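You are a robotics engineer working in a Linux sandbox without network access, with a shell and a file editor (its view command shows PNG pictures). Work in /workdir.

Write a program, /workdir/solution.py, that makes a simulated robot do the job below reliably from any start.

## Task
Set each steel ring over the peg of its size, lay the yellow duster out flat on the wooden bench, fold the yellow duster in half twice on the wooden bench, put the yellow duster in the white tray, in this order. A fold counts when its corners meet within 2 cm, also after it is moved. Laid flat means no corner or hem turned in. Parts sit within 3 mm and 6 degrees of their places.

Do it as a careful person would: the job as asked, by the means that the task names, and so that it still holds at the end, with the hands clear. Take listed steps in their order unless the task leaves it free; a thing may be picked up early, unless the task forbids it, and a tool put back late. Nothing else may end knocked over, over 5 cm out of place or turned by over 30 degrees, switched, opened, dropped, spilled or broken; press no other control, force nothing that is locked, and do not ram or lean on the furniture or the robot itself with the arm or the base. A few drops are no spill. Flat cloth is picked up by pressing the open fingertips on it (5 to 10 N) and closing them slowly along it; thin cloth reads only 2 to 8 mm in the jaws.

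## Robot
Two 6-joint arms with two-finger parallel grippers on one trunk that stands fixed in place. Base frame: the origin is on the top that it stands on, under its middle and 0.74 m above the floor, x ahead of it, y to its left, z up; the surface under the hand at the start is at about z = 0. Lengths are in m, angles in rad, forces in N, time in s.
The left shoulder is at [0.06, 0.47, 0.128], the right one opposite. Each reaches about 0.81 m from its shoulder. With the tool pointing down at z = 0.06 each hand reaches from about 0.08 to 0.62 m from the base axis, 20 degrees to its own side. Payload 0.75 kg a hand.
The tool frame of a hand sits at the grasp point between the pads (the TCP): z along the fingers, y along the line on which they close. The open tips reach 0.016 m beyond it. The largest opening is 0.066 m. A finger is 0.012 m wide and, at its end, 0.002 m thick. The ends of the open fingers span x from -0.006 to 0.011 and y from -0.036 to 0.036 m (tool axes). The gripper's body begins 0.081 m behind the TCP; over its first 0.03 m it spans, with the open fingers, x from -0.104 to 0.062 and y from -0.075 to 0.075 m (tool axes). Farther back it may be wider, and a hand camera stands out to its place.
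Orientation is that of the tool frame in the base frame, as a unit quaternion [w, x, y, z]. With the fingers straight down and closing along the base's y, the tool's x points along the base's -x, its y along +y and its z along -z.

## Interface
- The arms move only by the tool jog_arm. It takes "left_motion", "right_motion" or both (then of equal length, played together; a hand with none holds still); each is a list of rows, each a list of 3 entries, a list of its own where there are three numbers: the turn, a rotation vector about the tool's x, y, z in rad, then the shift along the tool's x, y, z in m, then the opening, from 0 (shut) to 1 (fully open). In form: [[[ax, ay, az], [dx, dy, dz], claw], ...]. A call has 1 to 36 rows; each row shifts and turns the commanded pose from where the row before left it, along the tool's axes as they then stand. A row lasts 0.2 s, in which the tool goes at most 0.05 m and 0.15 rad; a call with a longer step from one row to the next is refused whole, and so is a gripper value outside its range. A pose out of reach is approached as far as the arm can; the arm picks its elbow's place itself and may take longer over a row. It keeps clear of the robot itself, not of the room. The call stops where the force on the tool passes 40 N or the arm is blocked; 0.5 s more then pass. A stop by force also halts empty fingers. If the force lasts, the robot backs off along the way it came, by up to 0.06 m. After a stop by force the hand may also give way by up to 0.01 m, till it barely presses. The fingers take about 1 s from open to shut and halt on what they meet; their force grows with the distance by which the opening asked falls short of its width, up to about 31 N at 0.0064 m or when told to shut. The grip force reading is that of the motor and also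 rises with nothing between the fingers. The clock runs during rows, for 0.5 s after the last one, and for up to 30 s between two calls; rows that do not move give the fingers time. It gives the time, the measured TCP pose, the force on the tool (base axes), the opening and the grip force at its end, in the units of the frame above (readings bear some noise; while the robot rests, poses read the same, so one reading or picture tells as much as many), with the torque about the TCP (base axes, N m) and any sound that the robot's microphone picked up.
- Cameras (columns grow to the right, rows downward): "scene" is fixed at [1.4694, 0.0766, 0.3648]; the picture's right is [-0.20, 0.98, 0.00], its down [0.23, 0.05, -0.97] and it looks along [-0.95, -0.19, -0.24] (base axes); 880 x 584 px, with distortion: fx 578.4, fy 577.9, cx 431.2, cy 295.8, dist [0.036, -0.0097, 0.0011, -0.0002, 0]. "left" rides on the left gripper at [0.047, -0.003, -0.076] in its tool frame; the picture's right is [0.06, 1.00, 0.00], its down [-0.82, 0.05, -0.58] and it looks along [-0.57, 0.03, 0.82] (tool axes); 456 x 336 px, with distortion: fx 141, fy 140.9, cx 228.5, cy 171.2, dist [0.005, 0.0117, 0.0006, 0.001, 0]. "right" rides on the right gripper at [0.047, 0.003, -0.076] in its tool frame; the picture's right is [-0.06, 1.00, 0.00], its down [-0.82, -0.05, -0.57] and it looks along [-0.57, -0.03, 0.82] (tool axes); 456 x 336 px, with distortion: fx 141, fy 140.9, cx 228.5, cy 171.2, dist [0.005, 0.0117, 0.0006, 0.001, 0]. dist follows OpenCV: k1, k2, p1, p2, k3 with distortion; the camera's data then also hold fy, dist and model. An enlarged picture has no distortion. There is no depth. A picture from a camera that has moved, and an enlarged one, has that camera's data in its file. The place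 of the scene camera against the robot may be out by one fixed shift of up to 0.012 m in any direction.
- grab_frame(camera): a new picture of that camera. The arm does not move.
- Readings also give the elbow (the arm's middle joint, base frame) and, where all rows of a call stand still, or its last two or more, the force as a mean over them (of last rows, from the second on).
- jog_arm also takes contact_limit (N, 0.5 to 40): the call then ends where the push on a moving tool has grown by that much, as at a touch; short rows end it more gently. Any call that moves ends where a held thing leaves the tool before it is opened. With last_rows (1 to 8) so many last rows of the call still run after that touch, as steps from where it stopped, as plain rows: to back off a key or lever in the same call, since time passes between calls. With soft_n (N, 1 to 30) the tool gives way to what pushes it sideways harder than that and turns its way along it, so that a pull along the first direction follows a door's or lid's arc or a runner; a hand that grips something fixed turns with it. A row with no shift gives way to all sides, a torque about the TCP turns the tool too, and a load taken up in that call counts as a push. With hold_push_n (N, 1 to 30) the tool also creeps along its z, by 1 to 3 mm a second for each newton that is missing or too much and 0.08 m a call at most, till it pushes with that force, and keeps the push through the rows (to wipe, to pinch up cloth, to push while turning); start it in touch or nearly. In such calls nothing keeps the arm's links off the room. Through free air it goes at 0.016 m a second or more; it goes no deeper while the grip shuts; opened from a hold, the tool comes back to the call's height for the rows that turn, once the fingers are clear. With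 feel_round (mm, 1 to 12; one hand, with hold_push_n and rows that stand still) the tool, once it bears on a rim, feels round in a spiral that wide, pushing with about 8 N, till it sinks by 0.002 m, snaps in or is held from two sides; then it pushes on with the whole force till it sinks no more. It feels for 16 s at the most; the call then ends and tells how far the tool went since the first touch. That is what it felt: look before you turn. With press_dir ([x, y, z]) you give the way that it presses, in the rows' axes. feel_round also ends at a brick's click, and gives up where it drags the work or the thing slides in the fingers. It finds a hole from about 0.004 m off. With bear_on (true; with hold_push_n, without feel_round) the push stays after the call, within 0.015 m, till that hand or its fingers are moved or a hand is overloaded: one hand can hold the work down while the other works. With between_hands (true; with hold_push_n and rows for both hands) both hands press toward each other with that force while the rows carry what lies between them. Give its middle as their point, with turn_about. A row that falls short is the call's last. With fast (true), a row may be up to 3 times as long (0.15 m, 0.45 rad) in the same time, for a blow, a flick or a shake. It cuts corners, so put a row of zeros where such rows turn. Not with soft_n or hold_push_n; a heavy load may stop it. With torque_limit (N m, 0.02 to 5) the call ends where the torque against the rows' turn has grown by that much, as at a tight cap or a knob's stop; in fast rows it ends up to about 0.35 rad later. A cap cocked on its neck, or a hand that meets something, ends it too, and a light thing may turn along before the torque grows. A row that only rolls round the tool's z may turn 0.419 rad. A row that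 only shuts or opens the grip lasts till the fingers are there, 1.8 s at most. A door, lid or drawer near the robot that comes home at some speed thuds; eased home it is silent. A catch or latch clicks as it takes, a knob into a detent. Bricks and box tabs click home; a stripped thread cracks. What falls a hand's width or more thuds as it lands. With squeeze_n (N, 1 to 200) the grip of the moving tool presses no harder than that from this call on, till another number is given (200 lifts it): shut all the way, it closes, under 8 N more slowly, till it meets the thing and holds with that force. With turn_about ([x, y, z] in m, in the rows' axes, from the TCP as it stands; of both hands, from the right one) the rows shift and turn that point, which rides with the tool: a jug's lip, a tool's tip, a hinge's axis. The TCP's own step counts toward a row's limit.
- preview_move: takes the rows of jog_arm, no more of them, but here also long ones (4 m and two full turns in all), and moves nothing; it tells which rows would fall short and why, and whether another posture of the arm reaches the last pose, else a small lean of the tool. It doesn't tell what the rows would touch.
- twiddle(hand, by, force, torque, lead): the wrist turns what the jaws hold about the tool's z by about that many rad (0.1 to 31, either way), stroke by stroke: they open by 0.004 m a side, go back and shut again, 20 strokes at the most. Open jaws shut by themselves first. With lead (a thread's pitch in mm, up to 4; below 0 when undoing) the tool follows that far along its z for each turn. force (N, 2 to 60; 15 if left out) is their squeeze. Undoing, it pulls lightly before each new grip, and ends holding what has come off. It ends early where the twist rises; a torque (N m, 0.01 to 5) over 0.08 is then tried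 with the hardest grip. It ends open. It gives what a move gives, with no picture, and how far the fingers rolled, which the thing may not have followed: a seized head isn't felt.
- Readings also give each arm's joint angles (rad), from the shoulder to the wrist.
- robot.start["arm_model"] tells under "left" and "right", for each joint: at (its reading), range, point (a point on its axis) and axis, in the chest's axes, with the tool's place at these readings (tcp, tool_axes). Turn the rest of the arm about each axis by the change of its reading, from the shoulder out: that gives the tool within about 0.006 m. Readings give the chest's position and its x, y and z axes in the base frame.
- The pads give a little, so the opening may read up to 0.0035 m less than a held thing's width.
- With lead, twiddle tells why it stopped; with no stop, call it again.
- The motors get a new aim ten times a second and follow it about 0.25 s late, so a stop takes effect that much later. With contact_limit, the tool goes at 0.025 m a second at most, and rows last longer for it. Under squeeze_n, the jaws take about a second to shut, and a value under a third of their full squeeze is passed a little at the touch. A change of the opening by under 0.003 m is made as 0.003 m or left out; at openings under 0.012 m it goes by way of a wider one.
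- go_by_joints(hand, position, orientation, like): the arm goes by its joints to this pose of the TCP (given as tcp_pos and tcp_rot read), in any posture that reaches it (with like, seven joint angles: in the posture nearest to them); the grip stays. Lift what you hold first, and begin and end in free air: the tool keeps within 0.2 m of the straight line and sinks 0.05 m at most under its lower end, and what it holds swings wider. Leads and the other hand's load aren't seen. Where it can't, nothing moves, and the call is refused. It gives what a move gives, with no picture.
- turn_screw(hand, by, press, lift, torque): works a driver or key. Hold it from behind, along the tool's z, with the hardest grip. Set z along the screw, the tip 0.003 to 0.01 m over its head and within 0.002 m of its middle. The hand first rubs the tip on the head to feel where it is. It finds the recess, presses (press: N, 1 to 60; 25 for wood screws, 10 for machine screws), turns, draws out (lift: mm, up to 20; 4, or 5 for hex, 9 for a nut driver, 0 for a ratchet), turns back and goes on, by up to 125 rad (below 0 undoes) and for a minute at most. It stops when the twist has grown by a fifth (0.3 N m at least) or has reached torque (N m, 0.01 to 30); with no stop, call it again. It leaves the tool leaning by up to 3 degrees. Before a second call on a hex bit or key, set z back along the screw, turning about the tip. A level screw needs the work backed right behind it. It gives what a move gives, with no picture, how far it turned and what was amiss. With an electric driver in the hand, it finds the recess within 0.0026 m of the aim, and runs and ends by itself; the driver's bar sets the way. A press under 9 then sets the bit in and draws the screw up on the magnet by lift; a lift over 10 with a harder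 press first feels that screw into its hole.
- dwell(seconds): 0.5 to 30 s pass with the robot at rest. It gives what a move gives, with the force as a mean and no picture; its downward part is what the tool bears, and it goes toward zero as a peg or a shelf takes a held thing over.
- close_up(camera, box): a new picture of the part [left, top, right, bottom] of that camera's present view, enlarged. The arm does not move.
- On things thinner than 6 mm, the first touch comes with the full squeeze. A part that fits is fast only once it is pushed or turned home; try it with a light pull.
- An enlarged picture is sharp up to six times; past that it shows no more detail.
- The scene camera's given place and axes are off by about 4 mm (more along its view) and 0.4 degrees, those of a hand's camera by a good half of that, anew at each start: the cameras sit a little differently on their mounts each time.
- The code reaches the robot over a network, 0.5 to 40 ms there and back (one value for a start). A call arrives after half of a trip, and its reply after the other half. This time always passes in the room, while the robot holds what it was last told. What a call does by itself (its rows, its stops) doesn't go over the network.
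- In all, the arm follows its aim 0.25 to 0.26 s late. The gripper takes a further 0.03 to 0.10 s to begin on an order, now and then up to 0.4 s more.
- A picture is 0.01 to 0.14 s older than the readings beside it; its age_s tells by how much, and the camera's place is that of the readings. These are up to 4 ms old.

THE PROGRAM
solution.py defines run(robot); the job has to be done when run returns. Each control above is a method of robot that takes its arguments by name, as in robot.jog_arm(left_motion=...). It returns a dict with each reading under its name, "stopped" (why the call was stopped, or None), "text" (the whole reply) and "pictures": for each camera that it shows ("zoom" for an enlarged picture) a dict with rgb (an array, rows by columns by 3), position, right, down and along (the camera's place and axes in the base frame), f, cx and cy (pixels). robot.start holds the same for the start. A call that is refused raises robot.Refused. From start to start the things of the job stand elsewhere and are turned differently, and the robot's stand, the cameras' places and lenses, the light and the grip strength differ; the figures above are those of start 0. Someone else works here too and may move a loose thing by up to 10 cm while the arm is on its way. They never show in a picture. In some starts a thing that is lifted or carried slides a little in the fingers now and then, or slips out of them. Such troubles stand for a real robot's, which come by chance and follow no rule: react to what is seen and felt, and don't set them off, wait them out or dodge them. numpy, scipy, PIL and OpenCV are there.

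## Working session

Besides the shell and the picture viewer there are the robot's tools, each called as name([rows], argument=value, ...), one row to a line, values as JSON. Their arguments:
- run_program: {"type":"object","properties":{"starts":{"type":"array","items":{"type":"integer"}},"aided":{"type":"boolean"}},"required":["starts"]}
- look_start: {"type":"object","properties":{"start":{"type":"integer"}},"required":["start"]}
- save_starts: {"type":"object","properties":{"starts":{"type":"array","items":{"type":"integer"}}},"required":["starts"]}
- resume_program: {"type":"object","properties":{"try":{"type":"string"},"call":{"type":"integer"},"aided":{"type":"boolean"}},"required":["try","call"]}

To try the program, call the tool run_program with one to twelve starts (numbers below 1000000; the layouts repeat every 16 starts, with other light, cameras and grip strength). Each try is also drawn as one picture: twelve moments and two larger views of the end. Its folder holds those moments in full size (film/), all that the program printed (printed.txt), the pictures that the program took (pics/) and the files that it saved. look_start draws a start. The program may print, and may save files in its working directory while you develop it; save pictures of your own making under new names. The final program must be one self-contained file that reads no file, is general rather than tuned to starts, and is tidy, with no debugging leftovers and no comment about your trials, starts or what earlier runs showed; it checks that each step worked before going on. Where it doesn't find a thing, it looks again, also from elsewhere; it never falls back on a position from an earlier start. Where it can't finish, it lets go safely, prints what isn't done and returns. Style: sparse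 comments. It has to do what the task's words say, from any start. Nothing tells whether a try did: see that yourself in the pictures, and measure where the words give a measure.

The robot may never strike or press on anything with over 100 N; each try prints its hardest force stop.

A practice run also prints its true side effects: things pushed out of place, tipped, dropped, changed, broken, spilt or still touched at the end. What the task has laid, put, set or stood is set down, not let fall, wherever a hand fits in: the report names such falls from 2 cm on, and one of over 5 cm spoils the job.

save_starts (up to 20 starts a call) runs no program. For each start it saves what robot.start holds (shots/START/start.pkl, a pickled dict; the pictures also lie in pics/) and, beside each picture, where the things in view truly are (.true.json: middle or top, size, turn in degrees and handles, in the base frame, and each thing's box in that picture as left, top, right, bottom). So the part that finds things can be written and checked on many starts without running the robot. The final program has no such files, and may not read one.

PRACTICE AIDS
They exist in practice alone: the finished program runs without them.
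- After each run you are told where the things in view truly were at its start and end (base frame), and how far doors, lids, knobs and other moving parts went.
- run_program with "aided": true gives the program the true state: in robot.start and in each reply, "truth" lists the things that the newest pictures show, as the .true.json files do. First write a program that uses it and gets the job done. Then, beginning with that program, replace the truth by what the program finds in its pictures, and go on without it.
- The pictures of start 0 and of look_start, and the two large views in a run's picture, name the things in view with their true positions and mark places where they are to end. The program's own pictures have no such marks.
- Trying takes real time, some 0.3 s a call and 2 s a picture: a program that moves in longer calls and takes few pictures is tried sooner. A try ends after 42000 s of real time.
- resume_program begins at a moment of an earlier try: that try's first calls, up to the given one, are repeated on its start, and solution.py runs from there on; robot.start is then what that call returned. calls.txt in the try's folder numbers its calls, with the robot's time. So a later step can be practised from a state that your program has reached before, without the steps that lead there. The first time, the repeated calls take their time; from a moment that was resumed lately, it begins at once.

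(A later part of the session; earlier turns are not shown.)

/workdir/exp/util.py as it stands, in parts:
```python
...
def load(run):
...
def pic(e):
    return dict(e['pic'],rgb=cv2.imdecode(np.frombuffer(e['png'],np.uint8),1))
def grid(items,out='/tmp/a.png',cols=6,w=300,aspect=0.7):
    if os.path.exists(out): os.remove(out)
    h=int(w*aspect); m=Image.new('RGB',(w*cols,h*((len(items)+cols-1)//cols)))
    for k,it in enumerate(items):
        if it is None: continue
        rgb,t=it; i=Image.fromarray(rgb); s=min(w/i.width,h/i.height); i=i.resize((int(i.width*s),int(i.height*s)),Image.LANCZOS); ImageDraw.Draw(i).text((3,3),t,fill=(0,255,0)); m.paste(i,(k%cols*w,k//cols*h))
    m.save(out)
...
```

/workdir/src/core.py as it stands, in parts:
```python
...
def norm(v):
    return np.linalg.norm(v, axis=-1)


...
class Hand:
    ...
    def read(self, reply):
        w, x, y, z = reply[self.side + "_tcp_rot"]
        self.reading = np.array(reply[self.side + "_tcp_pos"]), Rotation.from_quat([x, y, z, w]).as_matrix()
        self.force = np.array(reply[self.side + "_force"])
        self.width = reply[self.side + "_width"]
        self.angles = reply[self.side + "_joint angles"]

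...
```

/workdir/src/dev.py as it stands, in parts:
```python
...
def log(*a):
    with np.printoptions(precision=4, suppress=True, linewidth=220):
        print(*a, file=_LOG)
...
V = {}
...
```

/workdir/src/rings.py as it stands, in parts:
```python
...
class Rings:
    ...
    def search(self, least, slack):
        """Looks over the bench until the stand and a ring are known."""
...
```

```bash
cd /workdir && grep -n "def pinch" -A22 src/cloth_v3.py | cut -c1-200; grep -n "def set_down" -A18 src/cloth_v3.py | cut -c1-200; grep -h "^PINCH fold2" runs/023_start*/log.txt | cut -c1-110; python3 - <<'E'
import sys; sys.path.insert(0,'/workdir/exp')
from util import *
items=[]
for r,k in (('023_start67',-1),('023_start69',-1),('023_start75',0),('023_start75',1),('022_start48',-1)):
    L=load(r); ups=[i for i,e in enumerate(L) if e['tag']=='up fold2']; i=ups[k]
    row=[e for e in L[i:i+9] if e['tag'] in('up fold2','mid fold2','down fold2','over2','state2','zoom2')][:6]
    items+=[(pic(e)['rgb'],f"{r[-2:]}:{e['n']} {e['tag']}") for e in row]+[None]*(6-len(row))
grid(items,cols=6,w=316)
E
```

```text
197:    def pinch(self, corners, forward, opening, layers, step, push):
198-        """Pins the duster with one finger, pushes its edge up with the other, which stands a step lower, and lifts."""
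199-        gap = 0.004 + 0.0005 * (layers - 1)
200-        openings = np.linspace(opening, 0.0, int(opening / 0.006) + 2)
201-        paths = {hand: [over(hand, corner, forward[hand], opening - gap - width / 2, lean=step / max(width, 0.028)) for width in openings]
202-                 for hand, corner in corners.items()}
203-        self.press({hand: path[0] for hand, path in paths.items()}, opening, layers, push)
204-        for hand, path in paths.items():
205-            self.depth[hand] = 0.65 * opening
206-            if layers == 1:
207-                self.floor[hand] = np.clip(hand.now[2] - path[0][2] - 0.0003, self.floor[hand] - 0.006, self.floor[hand] + 0.002)
208-        self.stroke(paths, openings)
209-        self.body.move({hand: [moved(hand.aim, 0.016 * UP + 0.004 * corner.inward), moved(hand.aim, 0.05 * UP + 0.025 * corner.inward)]
210-                        for hand, corner in corners.items()}, speed=0.1)
211-        for hand in paths: dev_pinch(self.body, hand, opening, f'step {step * 1000:.1f} ' + DEV['info'][hand])  # dev
212-
213-    def gather(self, hand, point, yaw, opening):
214-        """Pinches up what lies under the open fingers."""
215-        pose = tips_at(hand, point, yaw, loose=False)
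216-        self.body.alone(hand, moved(pose, 0.06 * UP), 0.1)
217-        self.press({hand: pose}, opening, 4, 8.0)
218-        self.stroke({hand: [pose] * 11}, np.linspace(opening, 0.0, 11))
219-        self.body.shift(hand, 0.06 * UP, speed=0.08)
224:    def set_down(self, corners, forward, z, wipe=0.0):
225-        """Brings what the hands hold low over {hand: corner} and leaves it there."""
226-        body, lift = self.body, V['lift']
227-        poses = {hand: over(hand, corner, forward[hand], self.depth[hand] + 0.55 * lift, z + lift + self.floor[hand])
228-                 for hand, corner in corners.items()}
229-        self.follow([{hand: moved(pose, 0.012 * UP) for hand, pose in poses.items()}], speed=0.12)
230-        self.follow([{hand: moved(pose, (hand.aim - hand.now)[:3]) for hand, pose in poses.items()}], speed=0.08)
231-        dev_down(body, poses)  # dev
232-        body.move({hand: hand.aim for hand in poses}, grip=0.017 + max(hand.width for hand in poses))
233-        body.move({hand: [moved(hand.aim, rise * UP - share * wipe * corner.inward) for share, rise in ((1, 0.004), (1.3, 0.05))]
234-                   for hand, corner in corners.items()}, speed=0.08)
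235-
236-    def iron(self, corner):
237-        """Pins the duster with one finger and skims the other out over a corner."""
238-        DEV['step'] = 'iron'  # dev
239-        hand = min(self.body.hands, key=lambda hand: strain(hand, corner, level(hand.bearing(corner.tip))) - 0.1 * hand.sign)
240-        openings = np.linspace(0.012, JAW, 8)
241-        path = [over(hand, corner, level(hand.bearing(corner.tip)), V['pin'] - width / 2, lean=-V['skim']) for width in openings]
242-        self.bring(hand, moved(path[0], 0.04 * UP), 0.07, grip=openings[0])
PINCH fold2 left 46 step 1.7 off [0.1 0.1 2.3] roll 3/-37 tilt 0.00 F 11.3 w 2.3 OK
PINCH fold2 left 40 step 1.2 off [ 1.1 -0.5  2.1] roll -2/-30 tilt 0.00 F 10.2 w 2.2 OK
PINCH fold2 left 46 step 1.2 off [-0.   0.7  0.8] roll -1/-26 tilt 0.00 F 10.1 w 0.0 FAIL
PINCH fold2 left 50 step 0.6 off [0.4 0.2 0.6] roll -2/-12 tilt 0.00 F 10.6 w 2.1 OK
PINCH fold2 left 46 step 1.2 off [ 0.8 -0.4 -0.7] roll -6/-26 tilt 0.00 F 10.9 w 3.2 OK
PINCH fold2 left 40 step 1.7 off [-0.6 -0.3  1.5] roll 3/-42 tilt 0.00 F 8.7 w 2.3 OK
PINCH fold2 left 46 step 1.7 off [1.2 0.1 1.7] roll -1/-37 tilt 0.00 F 10.1 w 4.6 OK
PINCH fold2 left 40 step 1.7 off [1.8 0.7 2.2] roll -1/-42 tilt 0.00 F 13.4 w 0.0 FAIL
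PINCH fold2 left 44 step 1.1 off [2.4 0.8 2.2] roll -1/-25 tilt 0.00 F 9.0 w 3.1 OK
PINCH fold2 left 40 step 1.7 off [ 1.7 -0.3  1. ] roll 4/-42 tilt 0.00 F 10.0 w 3.1 OK
PINCH fold2 left 40 step 1.7 off [0.6 0.8 1.4] roll -1/-42 tilt 0.00 F 8.1 w 8.3 OK
PINCH fold2 left 40 step 1.7 off [2.1 1.8 1.7] roll -3/-42 tilt 0.00 F 10.0 w 4.3 OK
PINCH fold2 left 40 step 1.2 off [1.3 0.7 1.4] roll -6/-30 tilt 0.00 F 11.5 w 0.0 FAIL
PINCH fold2 left 44 step 0.6 off [1.7 0.1 0.8] roll -1/-14 tilt 0.00 F 13.5 w 2.1 OK
PINCH fold2 left 40 step 1.2 off [-0.8 -0.2 -0.1] roll -4/-30 tilt 0.00 F 9.8 w 2.7 OK
PINCH fold2 left 40 step 1.2 off [ 0.9 -0.7  2.1] roll -3/-30 tilt 0.00 F 8.5 w 2.6 OK
PINCH fold2 left 40 step 1.2 off [-1.2 -0.5  0.6] roll -3/-30 tilt 0.00 F 7.0 w 4.6 OK
PINCH fold2 left 40 step 1.7 off [ 1.  -0.1  0.4] roll -7/-42 tilt 0.00 F 11.6 w 3.4 OK
PINCH fold2 left 46 step 1.2 off [ 1.9 -1.1  1.7] roll 1/-26 tilt 0.00 F 6.9 w 2.8 OK
PINCH fold2 left 46 step 1.7 off [-0.2  2.2 -0.9] roll -1/-37 tilt 0.00 F 17.0 w 8.9 OK
PINCH fold2 left 46 step 1.2 off [ 2.5 -0.6  0.5] roll -2/-26 tilt 0.00 F 7.8 w 2.1 OK
PINCH fold2 left 46 step 1.7 off [-0.6  0.6 -1.2] roll -1/-37 tilt 0.00 F 9.7 w 3.0 OK
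PINCH fold2 left 40 step 1.7 off [ 0.4  0.3 -1.3] roll -3/-42 tilt 0.00 F 9.7 w 2.0 OK
PINCH fold2 left 44 step 1.1 off [ 0.4 -0.1 -1.4] roll -1/-25 tilt 0.00 F 8.1 w 2.2 OK
```

View /tmp/a.png

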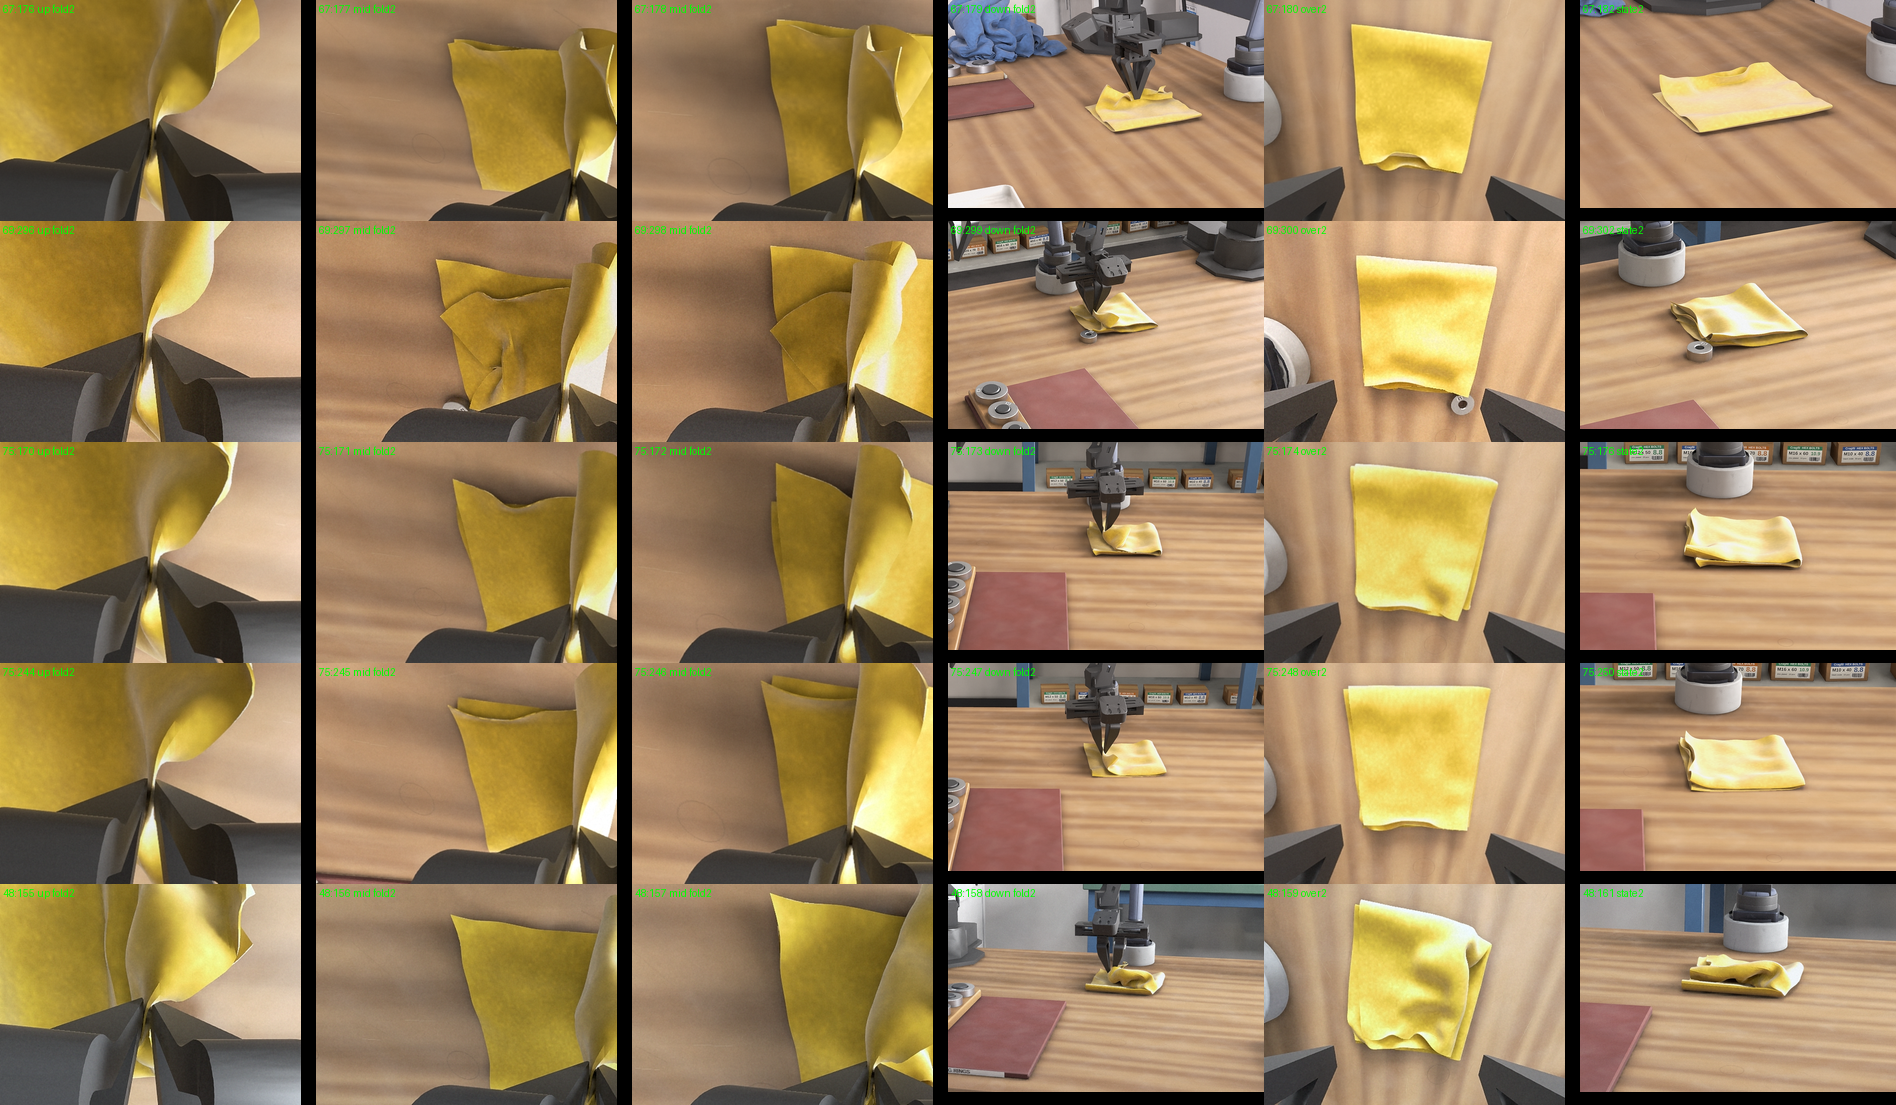

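```bash
cd /workdir && for d in runs/027_start*; do echo "== ${d##*start}"; grep -h -E "^(MEASURE 0|PINCH (pair|apex) left|IRON|PINCH fold1 left)" $d/log.txt | sed -E 's/^MEASURE 0 blunt (\[[^]]*\]) sides (\[[^]]*\]) dents (\[[^]]*\]).*own (\[[^]]*\]) z (\[[^]]*\]).*/   M b\1 s\2 d\3 own\4 z\5/; s/^PINCH (\w+).*/\1/; s/^IRON.*/i/' | tr -d ',' | awk '{ if ($0 ~ /M b/) {print pre $0; pre=""} else pre=pre " " $0 } END {print pre}'; done
```

```text
== 112
 apex i i pair i i pair i i pair i i   M b[0 10 1 5] s[294 293 292 293] d[0 1 0 1] own[0 3 2 1] z[4 9 1 5]
 i   M b[0 5 1 5] s[291 294 293 293] d[0 0 1 0] own[0 3 2 1] z[4 7 1 5]
 fold1 apex apex pair
== 113
 apex i i   M b[2 3 3 6] s[293 289 294 292] d[3 1 1 1] own[0 1 2 3] z[10 4 1 7]
 fold1 apex i i   M b[0 14 5 2] s[289 288 292 291] d[2 2 1 2] own[2 1 0 3] z[1 1 1 1]
 i   M b[-1 12 5 2] s[287 288 293 291] d[2 1 1 2] own[2 1 0 3] z[1 1 1 1]
 pair i i   M b[12 1 3 1] s[291 290 294 292] d[2 2 1 1] own[1 2 3 0] z[15 4 3 7]
 i   M b[9 1 3 1] s[293 291 295 293] d[1 2 1 1] own[1 2 3 0] z[17 4 3 7]
 pair
== 114
 apex i i   M b[-4 10 1 5] s[278 283 289 281] d[5 2 1 1] own[2 3 0 1] z[7 11 1 4]
 i   M b[-6 6 1 5] s[277 286 289 281] d[3 2 1 2] own[2 3 0 1] z[7 9 1 4]
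 pair i i   M b[0 1 5 2] s[291 292 291 289] d[2 2 2 2] own[3 2 1 0] z[1 1 3 1]
 fold1 apex i apex
== 115
 apex i i   M b[0 10 2 2] s[293 291 294 294] d[2 1 1 2] own[2 3 0 1] z[6 9 1 1]
 i   M b[-1 5 2 2] s[291 291 294 294] d[2 0 1 2] own[2 3 0 1] z[6 5 1 1]
 fold1 apex i i   M b[0 18 2 2] s[291 284 289 294] d[3 0 2 1] own[0 3 2 1] z[1 10 1 1]
 i   M b[0 6 3 1] s[287 281 289 294] d[6 2 2 1] own[0 3 2 1] z[1 4 1 1]
 fold1
== 116
 apex i i   M b[2 13 1 8] s[290 285 292 292] d[2 1 1 1] own[0 1 2 3] z[1 1 1 10]
 i i   M b[2 11 1 7] s[290 287 293 293] d[2 1 1 1] own[0 1 2 3] z[1 1 1 10]
 pair i i   M b[9 2 3 0] s[291 290 294 292] d[2 1 2 1] own[1 0 3 2] z[16 1 1 1]
 i   M b[9 3 3 0] s[294 290 294 292] d[2 1 1 1] own[1 0 3 2] z[15 1 1 1]
 pair i i   M b[0 4 0 8] s[294 291 295 292] d[2 1 1 1] own[0 1 2 3] z[1 1 1 10]
 i   M b[0 3 0 5] s[294 290 295 293] d[1 1 1 1] own[0 1 2 3] z[1 1 1 8]
 fold1 apex i i   M b[0 12 0 6] s[282 287 290 286] d[1 2 1 0] own[2 1 0 3] z[5 14 1 7]
 i   M b[1 9 1 6] s[282 289 290 286] d[1 3 1 1] own[2 1 0 3] z[5 15 1 7]
 pair i i
== 117
 apex i i apex i i   M b[-2 9 1 12] s[292 290 293 294] d[2 0 1 1] own[2 1 0 3] z[1 10 1 16]
 i i   M b[-1 4 1 12] s[292 291 293 295] d[2 1 1 1] own[2 1 0 3] z[1 6 1 17]
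 pair i i   M b[4 0 11 -1] s[294 292 293 295] d[1 2 2 0] own[1 2 3 0] z[3 2 1 1]
 i   M b[4 -2 10 0] s[294 291 295 295] d[0 1 1 1] own[1 2 3 0] z[3 2 1 1]
 pair i i   M b[0 3 0 11] s[295 292 293 294] d[1 1 0 1] own[2 1 0 3] z[1 5 1 14]
 i   M b[-1 3 0 11] s[294 293 293 294] d[1 1 1 1] own[2 1 0 3] z[1 5 1 14]
 pair i i   M b[5 1 11 0] s[294 291 291 296] d[1 1 1 1] own[1 2 3 0] z[6 3 1 1]
 fold1   M b[5 3 99 2] s[283 293 282 295] d[4 47 105 2] own[1 2 3 0] z[6 3 1 1]
 i   M b[5 3 99 2] s[283 295 281 294] d[2 42 92 2] own[1 2 3 0] z[6 3 1 1]
 pair i i
== 118
 apex i i   M b[-1 12 1 0] s[291 286 288 293] d[3 1 2 1] own[0 1 2 3] z[1 1 1 1]
 i   M b[0 12 1 0] s[290 288 288 292] d[3 0 2 1] own[0 1 2 3] z[1 1 1 1]
 pair i i   M b[10 1 0 1] s[292 291 292 294] d[3 1 3 0] own[1 0 3 2] z[16 1 1 1]
 i   M b[9 0 1 1] s[294 291 293 294] d[2 1 2 1] own[1 0 3 2] z[16 1 1 1]
 pair i i   M b[-1 3 1 2] s[294 291 294 293] d[2 2 1 1] own[0 1 2 3] z[3 1 1 1]
 fold1 pair i i pair
== 119
 apex i i   M b[-2 3 4 1] s[289 290 290 290] d[3 1 2 5] own[1 0 3 2] z[2 3 1 1]
 fold1 apex i i   M b[6 3 4 2] s[286 288 292 295] d[4 1 1 4] own[3 0 1 2] z[1 1 1 2]
 fold1
== 120
 apex i i   M b[-2 7 6 5] s[293 291 290 292] d[2 2 3 2] own[0 3 2 1] z[1 4 4 8]
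 fold1 apex pair i i pair i i pair i i
== 121
 apex i i pair i i   M b[4 1 10 3] s[296 294 289 294] d[3 4 1 1] own[3 0 1 2] z[8 1 14 8]
 i   M b[3 2 6 4] s[294 296 292 294] d[3 2 1 1] own[3 0 1 2] z[8 1 10 10]
 fold1 apex i i   M b[-2 7 1 6] s[288 292 294 288] d[7 1 1 3] own[2 3 0 1] z[6 11 1 9]
 fold1
== 123
 apex i i   M b[0 5 1 5] s[295 290 293 295] d[3 1 2 1] own[2 3 0 1] z[1 1 1 10]
 fold1 apex i i   M b[-4 13 3 2] s[282 290 289 284] d[3 3 2 3] own[0 3 2 1] z[10 12 5 6]
 i   M b[-5 9 2 3] s[282 292 289 286] d[3 2 3 4] own[0 3 2 1] z[8 14 5 6]
 pair i i   M b[2 0 2 1] s[290 289 294 293] d[1 1 1 2] own[3 0 1 2] z[1 1 1 1]
 fold1 pair
== 126
 apex i i   M b[0 2 3 15] s[294 290 290 295] d[2 1 1 2] own[0 1 2 3] z[2 1 1 1]
 i   M b[0 3 3 12] s[294 290 292 294] d[2 0 1 1] own[0 1 2 3] z[2 1 1 1]
 pair i i   M b[7 0 13 0] s[295 291 292 294] d[1 2 1 1] own[1 0 3 2] z[10 4 10 1]
 i   M b[7 0 9 0] s[296 294 293 294] d[0 2 1 1] own[1 0 3 2] z[10 4 13 1]
 pair i i   M b[-1 6 2 4] s[294 293 295 291] d[1 1 1 1] own[0 1 2 3] z[1 1 1 1]
 fold1 apex
```

```bash
cd /workdir && python3 - <<'E'
import sys; sys.path.insert(0,'/workdir/exp')
from util import *
import re
items=[]
for r,lo,hi in (('027_start112',40,125),('027_start120',120,230)):
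    L=load(r); row=[e for e in L if lo<e['n']<hi and re.search('over0|hang (pair|apex)|down (pair|apex)',e['tag'])][:18]
    items+=[(pic(e)['rgb'],f"{r[-3:]}:{e['n']} {e['tag']}") for e in row]+[None]*(-len(row)%6)
grid(items,cols=6,w=280)
E
grep -E "^(SHEET|DUSTER sheet)" runs/027_start112/log.txt | cut -c1-230 | sed -n 3,10p; grep -h -B3 "TROUBLE" runs/027_start120/log.txt runs/027_start117/log.txt | cut -c1-330
```

```text
SHEET t=344 folds 0 sm 0 area 0.589 True box [173. 302.] sides [164. 292. 171. 292.] blunt [-6, 4, 10, 1] all [(120, -87, 3.6), (285, -84, 1.4), (283, 199, 6.0), (117, 211, 1.1)]
DUSTER sheet open 0.6 top 0.014 own [[284, -84, 1], [283, 202, 8], [198, 213, 2], [191, -68, 11]] sides [286  86 281  95] diag [309 285]
SHEET t=406 folds 0 sm 0 area 0.611 True box [178. 299.] sides [175. 292. 173. 296.] blunt [1, 5, 10, 1] all [(137, -82, 1.6), (315, -79, 1.6), (311, 205, 5.0), (143, 217, 1.4)]
DUSTER sheet open 0.6 top 0.012 own [[314, -77, 1], [311, 208, 5], [225, 216, 2], [209, -69, 11]] sides [285  86 286 106] diag [306 295]
SHEET t=467 folds 0 sm 0 area 0.610 True box [178. 300.] sides [175. 293. 173. 295.] blunt [0, 4, 11, 2] all [(156, -79, 3.0), (330, -71, 1.4), (312, 213, 4.5), (144, 215, 1.6)]
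DUSTER sheet open 0.61 top 0.013 own [[330, -70, 1], [312, 215, 5], [226, 220, 2], [224, -64, 11]] sides [286  86 284 107] diag [308 293]
SHEET t=526 folds 0 sm 0 area 1.023 True box [296. 299.] sides [292. 292. 290. 293.] blunt [-2, 6, 1, 5] all [(140, -76, 2.6), (430, -63, 1.6), (433, 224, 0.6), (142, 220, 1.8)]
DUSTER sheet open 1.0 top 0.009 own [[142, -72, 4], [139, 221, 5], [433, 230, 1], [428, -58, 9]] sides [293 294 288 286] diag [419 402]
  [229s t=53.3 #60] R [0.434, -0.125, 0.033, 0.727, 0.002, 0.023] e [4.2, -5.0, -5.0][-3, -10, -18] F [3.2, 1.9, 1.9] w 62.4
  [234s t=54.5 #61] R [0.434, -0.125, 0.084, 0.727, 0.002, 0.023] e [-0.8, -7.1, -22.5][-2, -45, -20] F [-0.4, -1.1, -4.0] w 62.4
  [236s t=55.2 #62] R [0.434, -0.125, 0.101, 0.727, 0.002, 0.023] e [0.3, -6.4, -21.8][0, -44, -22] F [0.0, -1.2, -4.3] w 62.4
TROUBLE the 20 mm ring was not gripped well
--
  pic 123 scene hang apex
DUSTER hang apex open 0.16 top 0.341 own [[625, -77, 171], [636, -69, 304], [603, 195, 327], [620, 114, 76]] sides [134 267 264 213] diag [314 293]
  [4545s t=628.1 #497] L [0.174, 0.208, 0.051, -2.3, 0.091, -0.0] e [0.7, 3.1, 0.7][2, 1, 0] F [1.0, -1.0, 0.5] w 0.0 R [0.174, -0.048, 0.051, 2.3, 0.091, 0.0] e [2.0, -1.9, -2.2][-13, -6, 6] F [0.8, 2.7, 0.4] w 2.4 stopped in row 20 (left hand): the held thing left the tool; the commanded pose is now the measured one
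TROUBLE the duster slipped or an arm was held up
--
  [139s t=34.5 #42] R [0.346, -0.195, 0.027, -0.829, -0.019, 0.0] e [2.5, -2.5, -0.2][-1, 19, -3] F [1.3, 0.4, 2.7] w 0.0
  [145s t=35.9 #43] R [0.346, -0.195, 0.027, -0.829, -0.019, 0.0] e [2.5, -3.0, -0.5][-1, 19, -3] F [1.3, 0.9, 2.0] w 47.4
  [149s t=37.0 #44] R [0.346, -0.195, 0.077, -0.829, -0.019, 0.0] e [-2.2, -7.2, -13.2][1, 19, -35] F [0.1, 0.3, -2.8] w 47.4
TROUBLE the 8 mm ring was not gripped well
--
  [521s t=115.1 #116] R [0.49, -0.215, 0.08, 0.52, 0.002, 0.021] e [-3.5, -7.0, -27.3][0, -37, -18] F [-0.3, -0.5, 0.6] w 0.0 stopped in row 1 (right hand): the held thing left the tool; the commanded pose is now the measured one
  [527s t=117.2 #117] R [0.617, -0.281, 0.114, 0.327, 0.156, 0.0] e [-2.3, -0.7, -0.1][-1, -6, 5] F [-14.3, -5.5, -3.3] w 0.0
  [529s t=117.9 #118] L [0.3, 0.33, 0.23, -0.529, 0.001, -0.0] e [0.1, 0.8, 1.0][2, 5, 2] F [-0.4, 0.0, -0.2] w 65.9 R [0.617, -0.281, 0.114, 0.327, 0.156, 0.0] e [-1.1, -1.6, -7.9][2, -15, -2] F [1.5, 1.1, 2.0] w 0.0
TROUBLE the 16 mm ring slipped out
--
  [2484s t=472.1 #398] L [0.286, 0.111, 0.339, -1.571, 0.068, 0.042] e [0.1, 0.3, 1.3][4, -9, 7] F [-2.2, 3.4, -3.5] w 65.9
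  pic 86 left apex
DUSTER apex open 0.36 top 0.039 own [[173, -67, 39], [234, 0, 14], [170, 273, 5], [170, 43, 10]] sides [ 94 281 230 114] diag [342  77]
TROUBLE no second corner shows
--
  pic 184 right up fold1
PINCH fold1 right 45 off [-0.6  1.3 -1.6] roll -4/15 tilt 0.00 F 8.2 w 0.0 FAIL
   corners from tips [[-98, 321, -39], [-156, 32, -34], [130, -8, -37], [108, 270, -39]]
TROUBLE the duster cannot be pinched there
```

View /tmp/a.png

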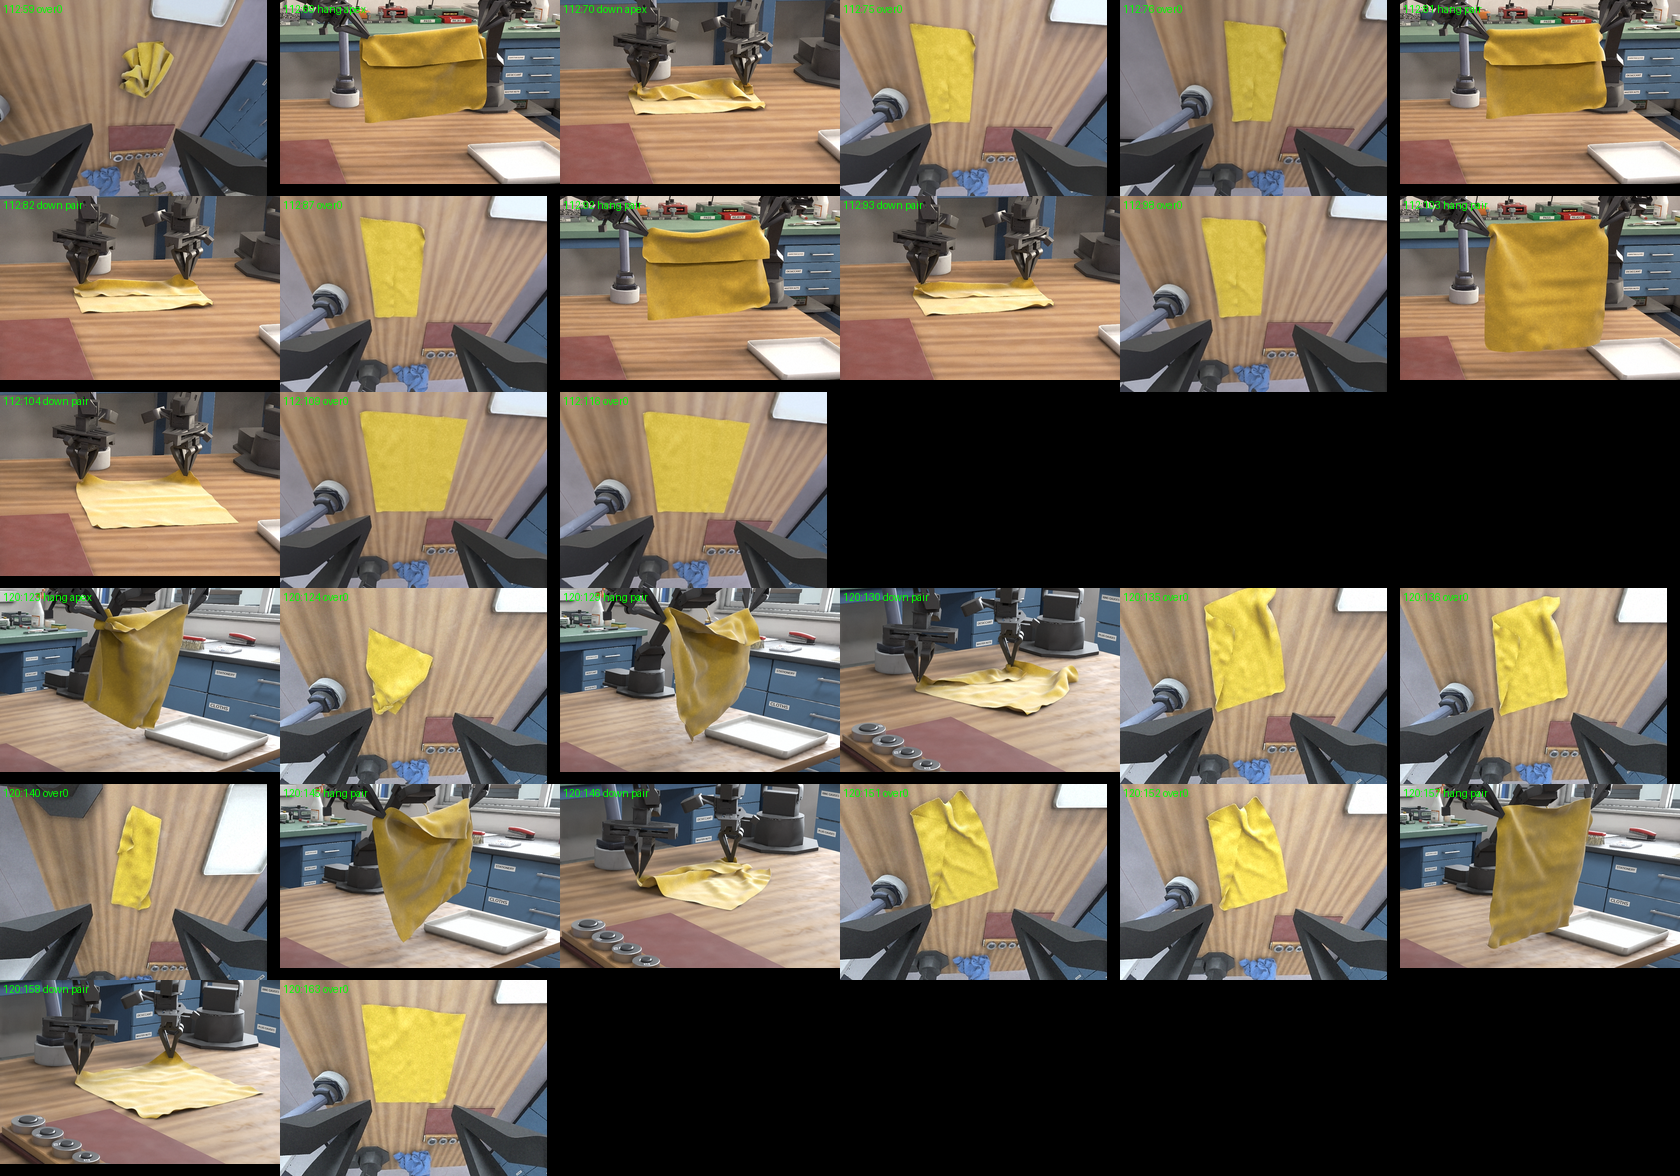

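```bash
cd /workdir && cat > exp/strips.py <<'E'
import re,sys,numpy as np
own=lambda l: np.array(eval(re.search(r'own (\[\[.*?\]\])',l)[1]))
rows=[]
for d in sys.argv[1:]:
    L=open(d+'/log.txt').read().split('\n'); V={}
    for i,l in enumerate(L):
        if l.startswith('V '): V=eval(l[2:])
        if l.startswith('SHEET'): sh=l
        if l.startswith('DUSTER sheet'): last=own(l)
        if l.startswith('MEASURE 0'): flat=re.search(r'blunt (\[.*?\]) sides (\[.*?\])',l).groups()
        if l.startswith('MEASURE 1'):
            o=np.lexsort((last[:,2],last[:,1]>last[:,1].mean())); c=last[o]; r,lf=c[1]-c[0],c[3]-c[2]
            m=re.search(r'blunt (\[.*?\]) sides (\[.*?\]) dents (\[.*?\])',l)
            rows.append((max(np.linalg.norm(r),np.linalg.norm(lf)),f"{d.split('start')[-1]:>3} {V.get('bias1','')} {V['down1']:6} R{r} L{lf} area {sh.split('area')[1].split()[0]} b{m[1]} s{m[2]} d{m[3]} flat b{flat[0]} s{flat[1]}".replace(',','')))
for e,s in sorted(rows): print('%3d'%e,re.sub(r'\[ +','[',re.sub(' +',' ',s)))
E
python3 exp/strips.py runs/026_start* runs/027_start*
```

```text
  3 119 0.03 topple R[-1 1 1] L[-2 -2 2] area 0.509 b[1 0 2 3] s[145 292 144 293] d[0 1 1 0] flat b[-2 3 4 1] s[289 290 290 290]
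  6 116 0.01 long R[2 4 0] L[6 1 1] area 0.513 b[1 2 0 1] s[146 296 146 295] d[1 1 1 1] flat b[0 3 0 5] s[294 290 295 293]
  7  99 topple R[-2 -3 1] L[6 -2 4] area 0.511 b[1 4 6 2] s[144 294 144 295] d[1 1 0 1] flat b[-1 4 7 2] s[290 292 292 288]
  7 103 topple R[6 1 5] L[-5 4 0] area 0.518 b[2 3 3 1] s[146 296 145 294] d[2 1 1 0] flat b[0 2 0 5] s[294 293 295 293]
  8 104 long R[-4 2 0] L[1 -8 0] area 0.514 b[1 0 1 2] s[146 296 146 294] d[1 2 1 1] flat b[5 -1 4 0] s[292 288 293 294]
  8 118 0.01 topple R[4 7 0] L[-2 -6 0] area 0.515 b[2 5 1 3] s[146 298 144 296] d[1 1 0 1] flat b[-1 3 1 2] s[294 291 294 293]
  8 123 0.01 topple R[-2 8 0] L[-4 -7 1] area 0.526 b[2 1 1 2] s[147 297 146 296] d[1 2 0 1] flat b[0 5 1 5] s[295 290 293 295]
  8 126 0.03 topple R[3 8 0] L[1 8 1] area 0.525 b[2 4 1 3] s[147 296 147 296] d[1 0 0 1] flat b[-1 6 2 4] s[294 293 295 291]
  9 109 topple R[4 -2 1] L[1 -9 0] area 0.515 b[2 1 5 5] s[145 297 147 294] d[0 2 0 0] flat b[0 1 6 1] s[292 293 295 293]
  9 123 0.01 topple R[3 -3 2] L[-8 5 1] area 0.519 b[0 1 5 2] s[145 298 145 297] d[1 1 0 2] flat b[2 0 2 1] s[290 289 294 293]
  9 113 0.03 long R[-1 7 7] L[1 4 1] area 0.514 b[2 2 2 3] s[146 298 146 296] d[1 2 1 1] flat b[2 3 3 6] s[293 289 294 292]
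 10 100 long R[-1 -3 3] L[4 9 3] area 0.515 b[4 7 0 0] s[144 296 144 295] d[1 2 1 1] flat b[2 5 0 5] s[287 290 293 286]
 10 112 0.01 long R[2 7 7] L[4 9 4] area 0.516 b[2 4 1 0] s[144 295 145 294] d[1 0 0 1] flat b[0 5 1 5] s[291 294 293 293]
 11 104 long R[4 2 1] L[-3 -6 9] area 0.514 b[2 4 6 1] s[147 294 145 294] d[1 0 1 1] flat b[1 1 7 2] s[294 290 290 294]
 11  97 long R[5 10 2] L[-1 -5 0] area 0.519 b[2 3 5 1] s[145 300 146 297] d[1 0 0 1] flat b[0 3 5 5] s[291 289 294 293]
 11 120 0.01 long R[-2 11 4] L[-3 3 6] area 0.516 b[3 1 7 3] s[146 299 147 295] d[1 1 1 1] flat b[-2 7 6 5] s[293 291 290 292]
 12  98 topple R[-4 4 0] L[-4 -12 1] area 0.521 b[2 1 5 3] s[147 298 147 296] d[1 1 1 1] flat b[4 1 3 1] s[294 294 293 293]
 12 105 long R[1 12 4] L[-2 2 0] area 0.513 b[3 2 1 2] s[147 295 145 294] d[1 1 0 1] flat b[0 8 1 1] s[293 291 291 292]
 13  96 topple R[5 -8 1] L[5 -9 8] area 0.522 b[2 0 3 3] s[146 297 146 296] d[1 1 1 1] flat b[4 0 4 0] s[293 290 294 294]
 13 121 0.03 long R[-2 7 11] L[3 4 5] area 0.515 b[2 3 1 2] s[145 294 147 294] d[1 0 0 1] flat b[-2 7 1 6] s[288 292 294 288]
 13 115 0.03 topple R[1 13 5] L[0 4 1] area 0.525 b[4 2 2 3] s[148 297 147 296] d[1 0 0 0] flat b[-1 5 2 2] s[291 291 294 294]
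 14 100 long R[-1 -14 1] L[5 5 4] area 0.510 b[2 3 0 2] s[144 297 145 296] d[1 1 1 0] flat b[-1 5 0 5] s[292 288 293 292]
 15 101 topple R[0 -7 6] L[5 -15 2] area 0.518 b[3 9 3 5] s[145 301 145 299] d[1 1 1 1] flat b[3 3 4 2] s[292 292 292 296]
 17 114 0.01 topple R[-3 -8 0] L[-15 -8 2] area 0.513 b[3 1 2 3] s[147 294 147 294] d[2 0 0 1] flat b[0 1 5 2] s[291 292 291 289]
 17 121 0.03 long R[1 1 3] L[5 -9 14] area 0.513 b[2 2 3 1] s[148 295 144 295] d[0 1 0 0] flat b[3 2 6 4] s[294 296 292 294]
 22  97 topple R[14 -17 2] L[-2 13 1] area 0.515 b[0 6 5 4] s[143 298 145 296] d[1 1 0 1] flat b[6 5 7 2] s[292 292 289 293]
 23 103 long R[21 -11 2] L[4 -1 6] area 0.521 b[1 4 4 0] s[146 296 145 295] d[1 1 0 0] flat b[6 3 4 2] s[295 296 294 294]
 24 115 0.03 topple R[-1 24 5] L[-11 12 1] area 0.521 b[6 1 6 7] s[144 305 146 299] d[1 1 2 2] flat b[0 6 3 1] s[287 281 289 294]
 25 106 topple R[18 -17 5] L[6 -10 5] area 0.515 b[2 0 6 3] s[144 294 145 295] d[1 1 1 0] flat b[4 -2 7 2] s[292 289 289 291]
 28  99 long R[-26 -8 7] L[-5 11 5] area 0.518 b[0 6 5 5] s[152 296 146 294] d[2 1 1 3] flat b[0 5 4 3] s[281 290 289 281]
 31 119 0.03 topple R[14 22 17] L[2 -19 1] area 0.518 b[0 13 2 6] s[143 302 146 298] d[1 2 0 3] flat b[6 3 4 2] s[286 288 292 295]
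```

```bash
cd /workdir && cat > exp/flats.py <<'E'
import re,sys,numpy as np
own=lambda l: np.array(eval(re.search(r'own (\[\[.*?\]\])',l)[1]))
rows=[]
for d in sys.argv[1:]:
    L=open(d+'/log.txt').read().split('\n'); n=0
    for i,l in enumerate(L):
        if l.startswith('  pic'): n=int(l.split()[1])
        if l.startswith('DUSTER sheet'): last=own(l); op=l.split()[3]
        if l.startswith('MEASURE 0'): flat=re.search(r'blunt (\[.*?\]) sides (\[.*?\]) dents (\[.*?\]).*own (\[.*?\]) z (\[.*?\]) err (.*)',l).groups(); c=last[eval(flat[3])]; fn=n; fo=op
        if l.startswith('MEASURE 1'):
            o=np.lexsort((last[:,2],last[:,1]>last[:,1].mean())); k=last[o]; r,lf=k[1]-k[0],k[3]-k[2]
            e=np.array(eval(flat[5])); inw=np.array([[1,1],[-1,1],[-1,-1],[1,-1]])/2**.5; e=e-np.median(e,0)
            rows.append((max(np.linalg.norm(r),np.linalg.norm(lf)),f"{d.split('start')[-1]:>3}:{fn} R{np.linalg.norm(r):.0f} L{np.linalg.norm(lf):.0f} open {fo} b{flat[0]} true short {(-(e*inw).sum(1)).round().astype(int)} z{flat[4]} own{flat[3]} s{flat[1]} true{np.linalg.norm(c-np.roll(c,-1,0),axis=1).round().astype(int)} d{flat[2]}".replace(',','')))
for e,s in sorted(rows): print('%3d'%e,re.sub(r'\[ +','[',re.sub(' +',' ',s)))
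E
python3 exp/flats.py runs/026_start* runs/027_start*
```

```text
  3 119:71 R2 L3 open 0.97 b[-2 3 4 1] true short [-1 -1 0 0] z[2 3 1 1] own[1 0 3 2] s[289 290 290 290] true[297 285 292 288] d[3 1 2 5]
  6 116:132 R4 L6 open 1.0 b[0 3 0 5] true short [-1 2 -4 0] z[1 1 1 8] own[0 1 2 3] s[294 290 295 293] true[291 294 295 295] d[1 1 1 1]
  7  99:163 R4 L7 open 0.98 b[-1 4 7 2] true short [0 1 4 2] z[1 1 5 2] own[1 2 3 0] s[290 292 292 288] true[289 288 292 288] d[3 1 1 2]
  7 103:164 R8 L6 open 0.99 b[0 2 0 5] true short [-2 2 0 1] z[4 4 1 9] own[0 1 2 3] s[294 293 295 293] true[290 293 293 296] d[2 1 2 0]
  8 104:94 R4 L8 open 0.99 b[5 -1 4 0] true short [4 -2 2 -2] z[10 1 1 1] own[1 0 3 2] s[292 288 293 294] true[290 288 293 294] d[1 1 1 1]
  8 118:127 R8 L6 open 0.99 b[-1 3 1 2] true short [-1 3 -1 0] z[3 1 1 1] own[0 1 2 3] s[294 291 294 293] true[292 289 296 294] d[2 2 1 1]
  8 123:86 R8 L8 open 0.99 b[0 5 1 5] true short [-2 4 -2 4] z[1 1 1 10] own[2 3 0 1] s[295 290 293 295] true[294 288 291 294] d[3 1 2 1]
  8 126:120 R9 L8 open 1.0 b[-1 6 2 4] true short [-2 3 -2 2] z[1 1 1 1] own[0 1 2 3] s[294 293 295 291] true[291 294 293 292] d[1 1 1 1]
  9 109:112 R5 L9 open 1.0 b[0 1 6 1] true short [0 -2 3 -2] z[1 1 1 1] own[1 2 3 0] s[292 293 295 293] true[295 288 295 296] d[1 2 1 1]
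  9 123:168 R5 L9 open 0.98 b[2 0 2 1] true short [0 0 2 0] z[1 1 1 1] own[3 0 1 2] s[290 289 294 293] true[290 288 292 294] d[1 1 1 2]
  9 113:73 R10 L4 open 0.99 b[2 3 3 6] true short [1 1 0 4] z[10 4 1 7] own[0 1 2 3] s[293 289 294 292] true[290 290 289 291] d[3 1 1 1]
 10 100:133 R4 L10 open 0.98 b[2 5 0 5] true short [0 1 -4 6] z[4 1 3 8] own[0 1 2 3] s[287 290 293 286] true[289 292 294 277] d[1 1 1 1]
 10 112:121 R10 L11 open 1.0 b[0 5 1 5] true short [-2 4 -2 2] z[4 7 1 5] own[0 3 2 1] s[291 294 293 293] true[288 294 294 293] d[0 0 1 0]
 11 104:152 R5 L11 open 1.0 b[1 1 7 2] true short [1 0 9 -1] z[1 4 9 2] own[1 2 3 0] s[294 290 290 294] true[293 284 286 295] d[3 1 1 2]
 11  97:87 R11 L5 open 0.98 b[0 3 5 5] true short [0 3 2 1] z[1 1 1 9] own[0 1 2 3] s[291 289 294 293] true[290 286 290 294] d[2 2 1 1]
 11 120:75 R12 L7 open 0.98 b[-2 7 6 5] true short [-1 4 2 5] z[1 4 4 8] own[0 3 2 1] s[293 291 290 292] true[290 286 284 293] d[2 2 3 2]
 12  98:139 R6 L13 open 1.0 b[4 1 3 1] true short [1 -1 2 -1] z[9 1 1 1] own[3 2 1 0] s[294 294 293 293] true[293 295 290 294] d[2 1 1 1]
 12 105:142 R13 L3 open 0.99 b[0 8 1 1] true short [-1 8 -1 -1] z[2 6 1 1] own[2 1 0 3] s[293 291 291 292] true[288 283 294 295] d[1 0 1 2]
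 13  96:142 R9 L13 open 0.98 b[4 0 4 0] true short [2 -1 2 -3] z[4 1 5 1] own[3 0 1 2] s[293 290 294 294] true[292 289 296 295] d[2 2 1 1]
 13 121:152 R13 L7 open 0.97 b[-2 7 1 6] true short [-1 5 -1 4] z[6 11 1 9] own[2 3 0 1] s[288 292 294 288] true[284 290 294 285] d[7 1 1 3]
 13 115:82 R14 L4 open 0.98 b[-1 5 2 2] true short [-2 3 -1 1] z[6 5 1 1] own[2 3 0 1] s[291 291 294 294] true[290 289 294 296] d[2 0 1 2]
 14 100:74 R14 L8 open 0.98 b[-1 5 0 5] true short [-3 6 -1 1] z[1 1 2 7] own[0 1 2 3] s[292 288 293 292] true[289 285 293 295] d[2 1 1 0]
 15 101:116 R9 L16 open 0.99 b[3 3 4 2] true short [1 1 4 1] z[1 9 5 2] own[1 0 3 2] s[292 292 292 296] true[291 284 295 293] d[2 3 1 1]
 17 114:114 R9 L17 open 0.97 b[0 1 5 2] true short [-2 -1 6 0] z[1 1 3 1] own[3 2 1 0] s[291 292 291 289] true[296 284 288 292] d[2 2 2 2]
 17 121:106 R3 L17 open 1.0 b[3 2 6 4] true short [1 0 6 2] z[8 1 10 10] own[3 0 1 2] s[294 296 292 294] true[294 289 287 294] d[3 2 1 1]
 22  97:169 R22 L13 open 0.98 b[6 5 7 2] true short [4 1 7 1] z[10 1 1 5] own[3 0 1 2] s[292 292 289 293] true[288 283 286 289] d[2 1 1 0]
 23 103:87 R24 L7 open 1.0 b[6 3 4 2] true short [5 1 2 1] z[10 1 6 1] own[3 0 1 2] s[295 296 294 294] true[291 293 291 290] d[1 1 1 2]
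 24 115:148 R25 L16 open 0.96 b[0 6 3 1] true short [-2 6 -1 -2] z[1 4 1 1] own[0 3 2 1] s[287 281 289 294] true[291 271 295 297] d[6 2 2 1]
 25 106:139 R25 L13 open 0.97 b[4 -2 7 2] true short [3 -1 5 -1] z[9 2 7 1] own[1 0 3 2] s[292 289 289 291] true[289 287 286 291] d[1 1 1 1]
 28  99:98 R28 L13 open 0.94 b[0 5 4 3] true short [-2 6 -1 0] z[9 7 1 1] own[2 1 0 3] s[281 290 289 281] true[270 287 290 288] d[3 5 2 0]
 31 119:118 R31 L19 open 0.98 b[6 3 4 2] true short [4 -2 4 2] z[1 1 1 2] own[3 0 1 2] s[286 288 292 295] true[293 282 289 287] d[4 1 1 4]
```

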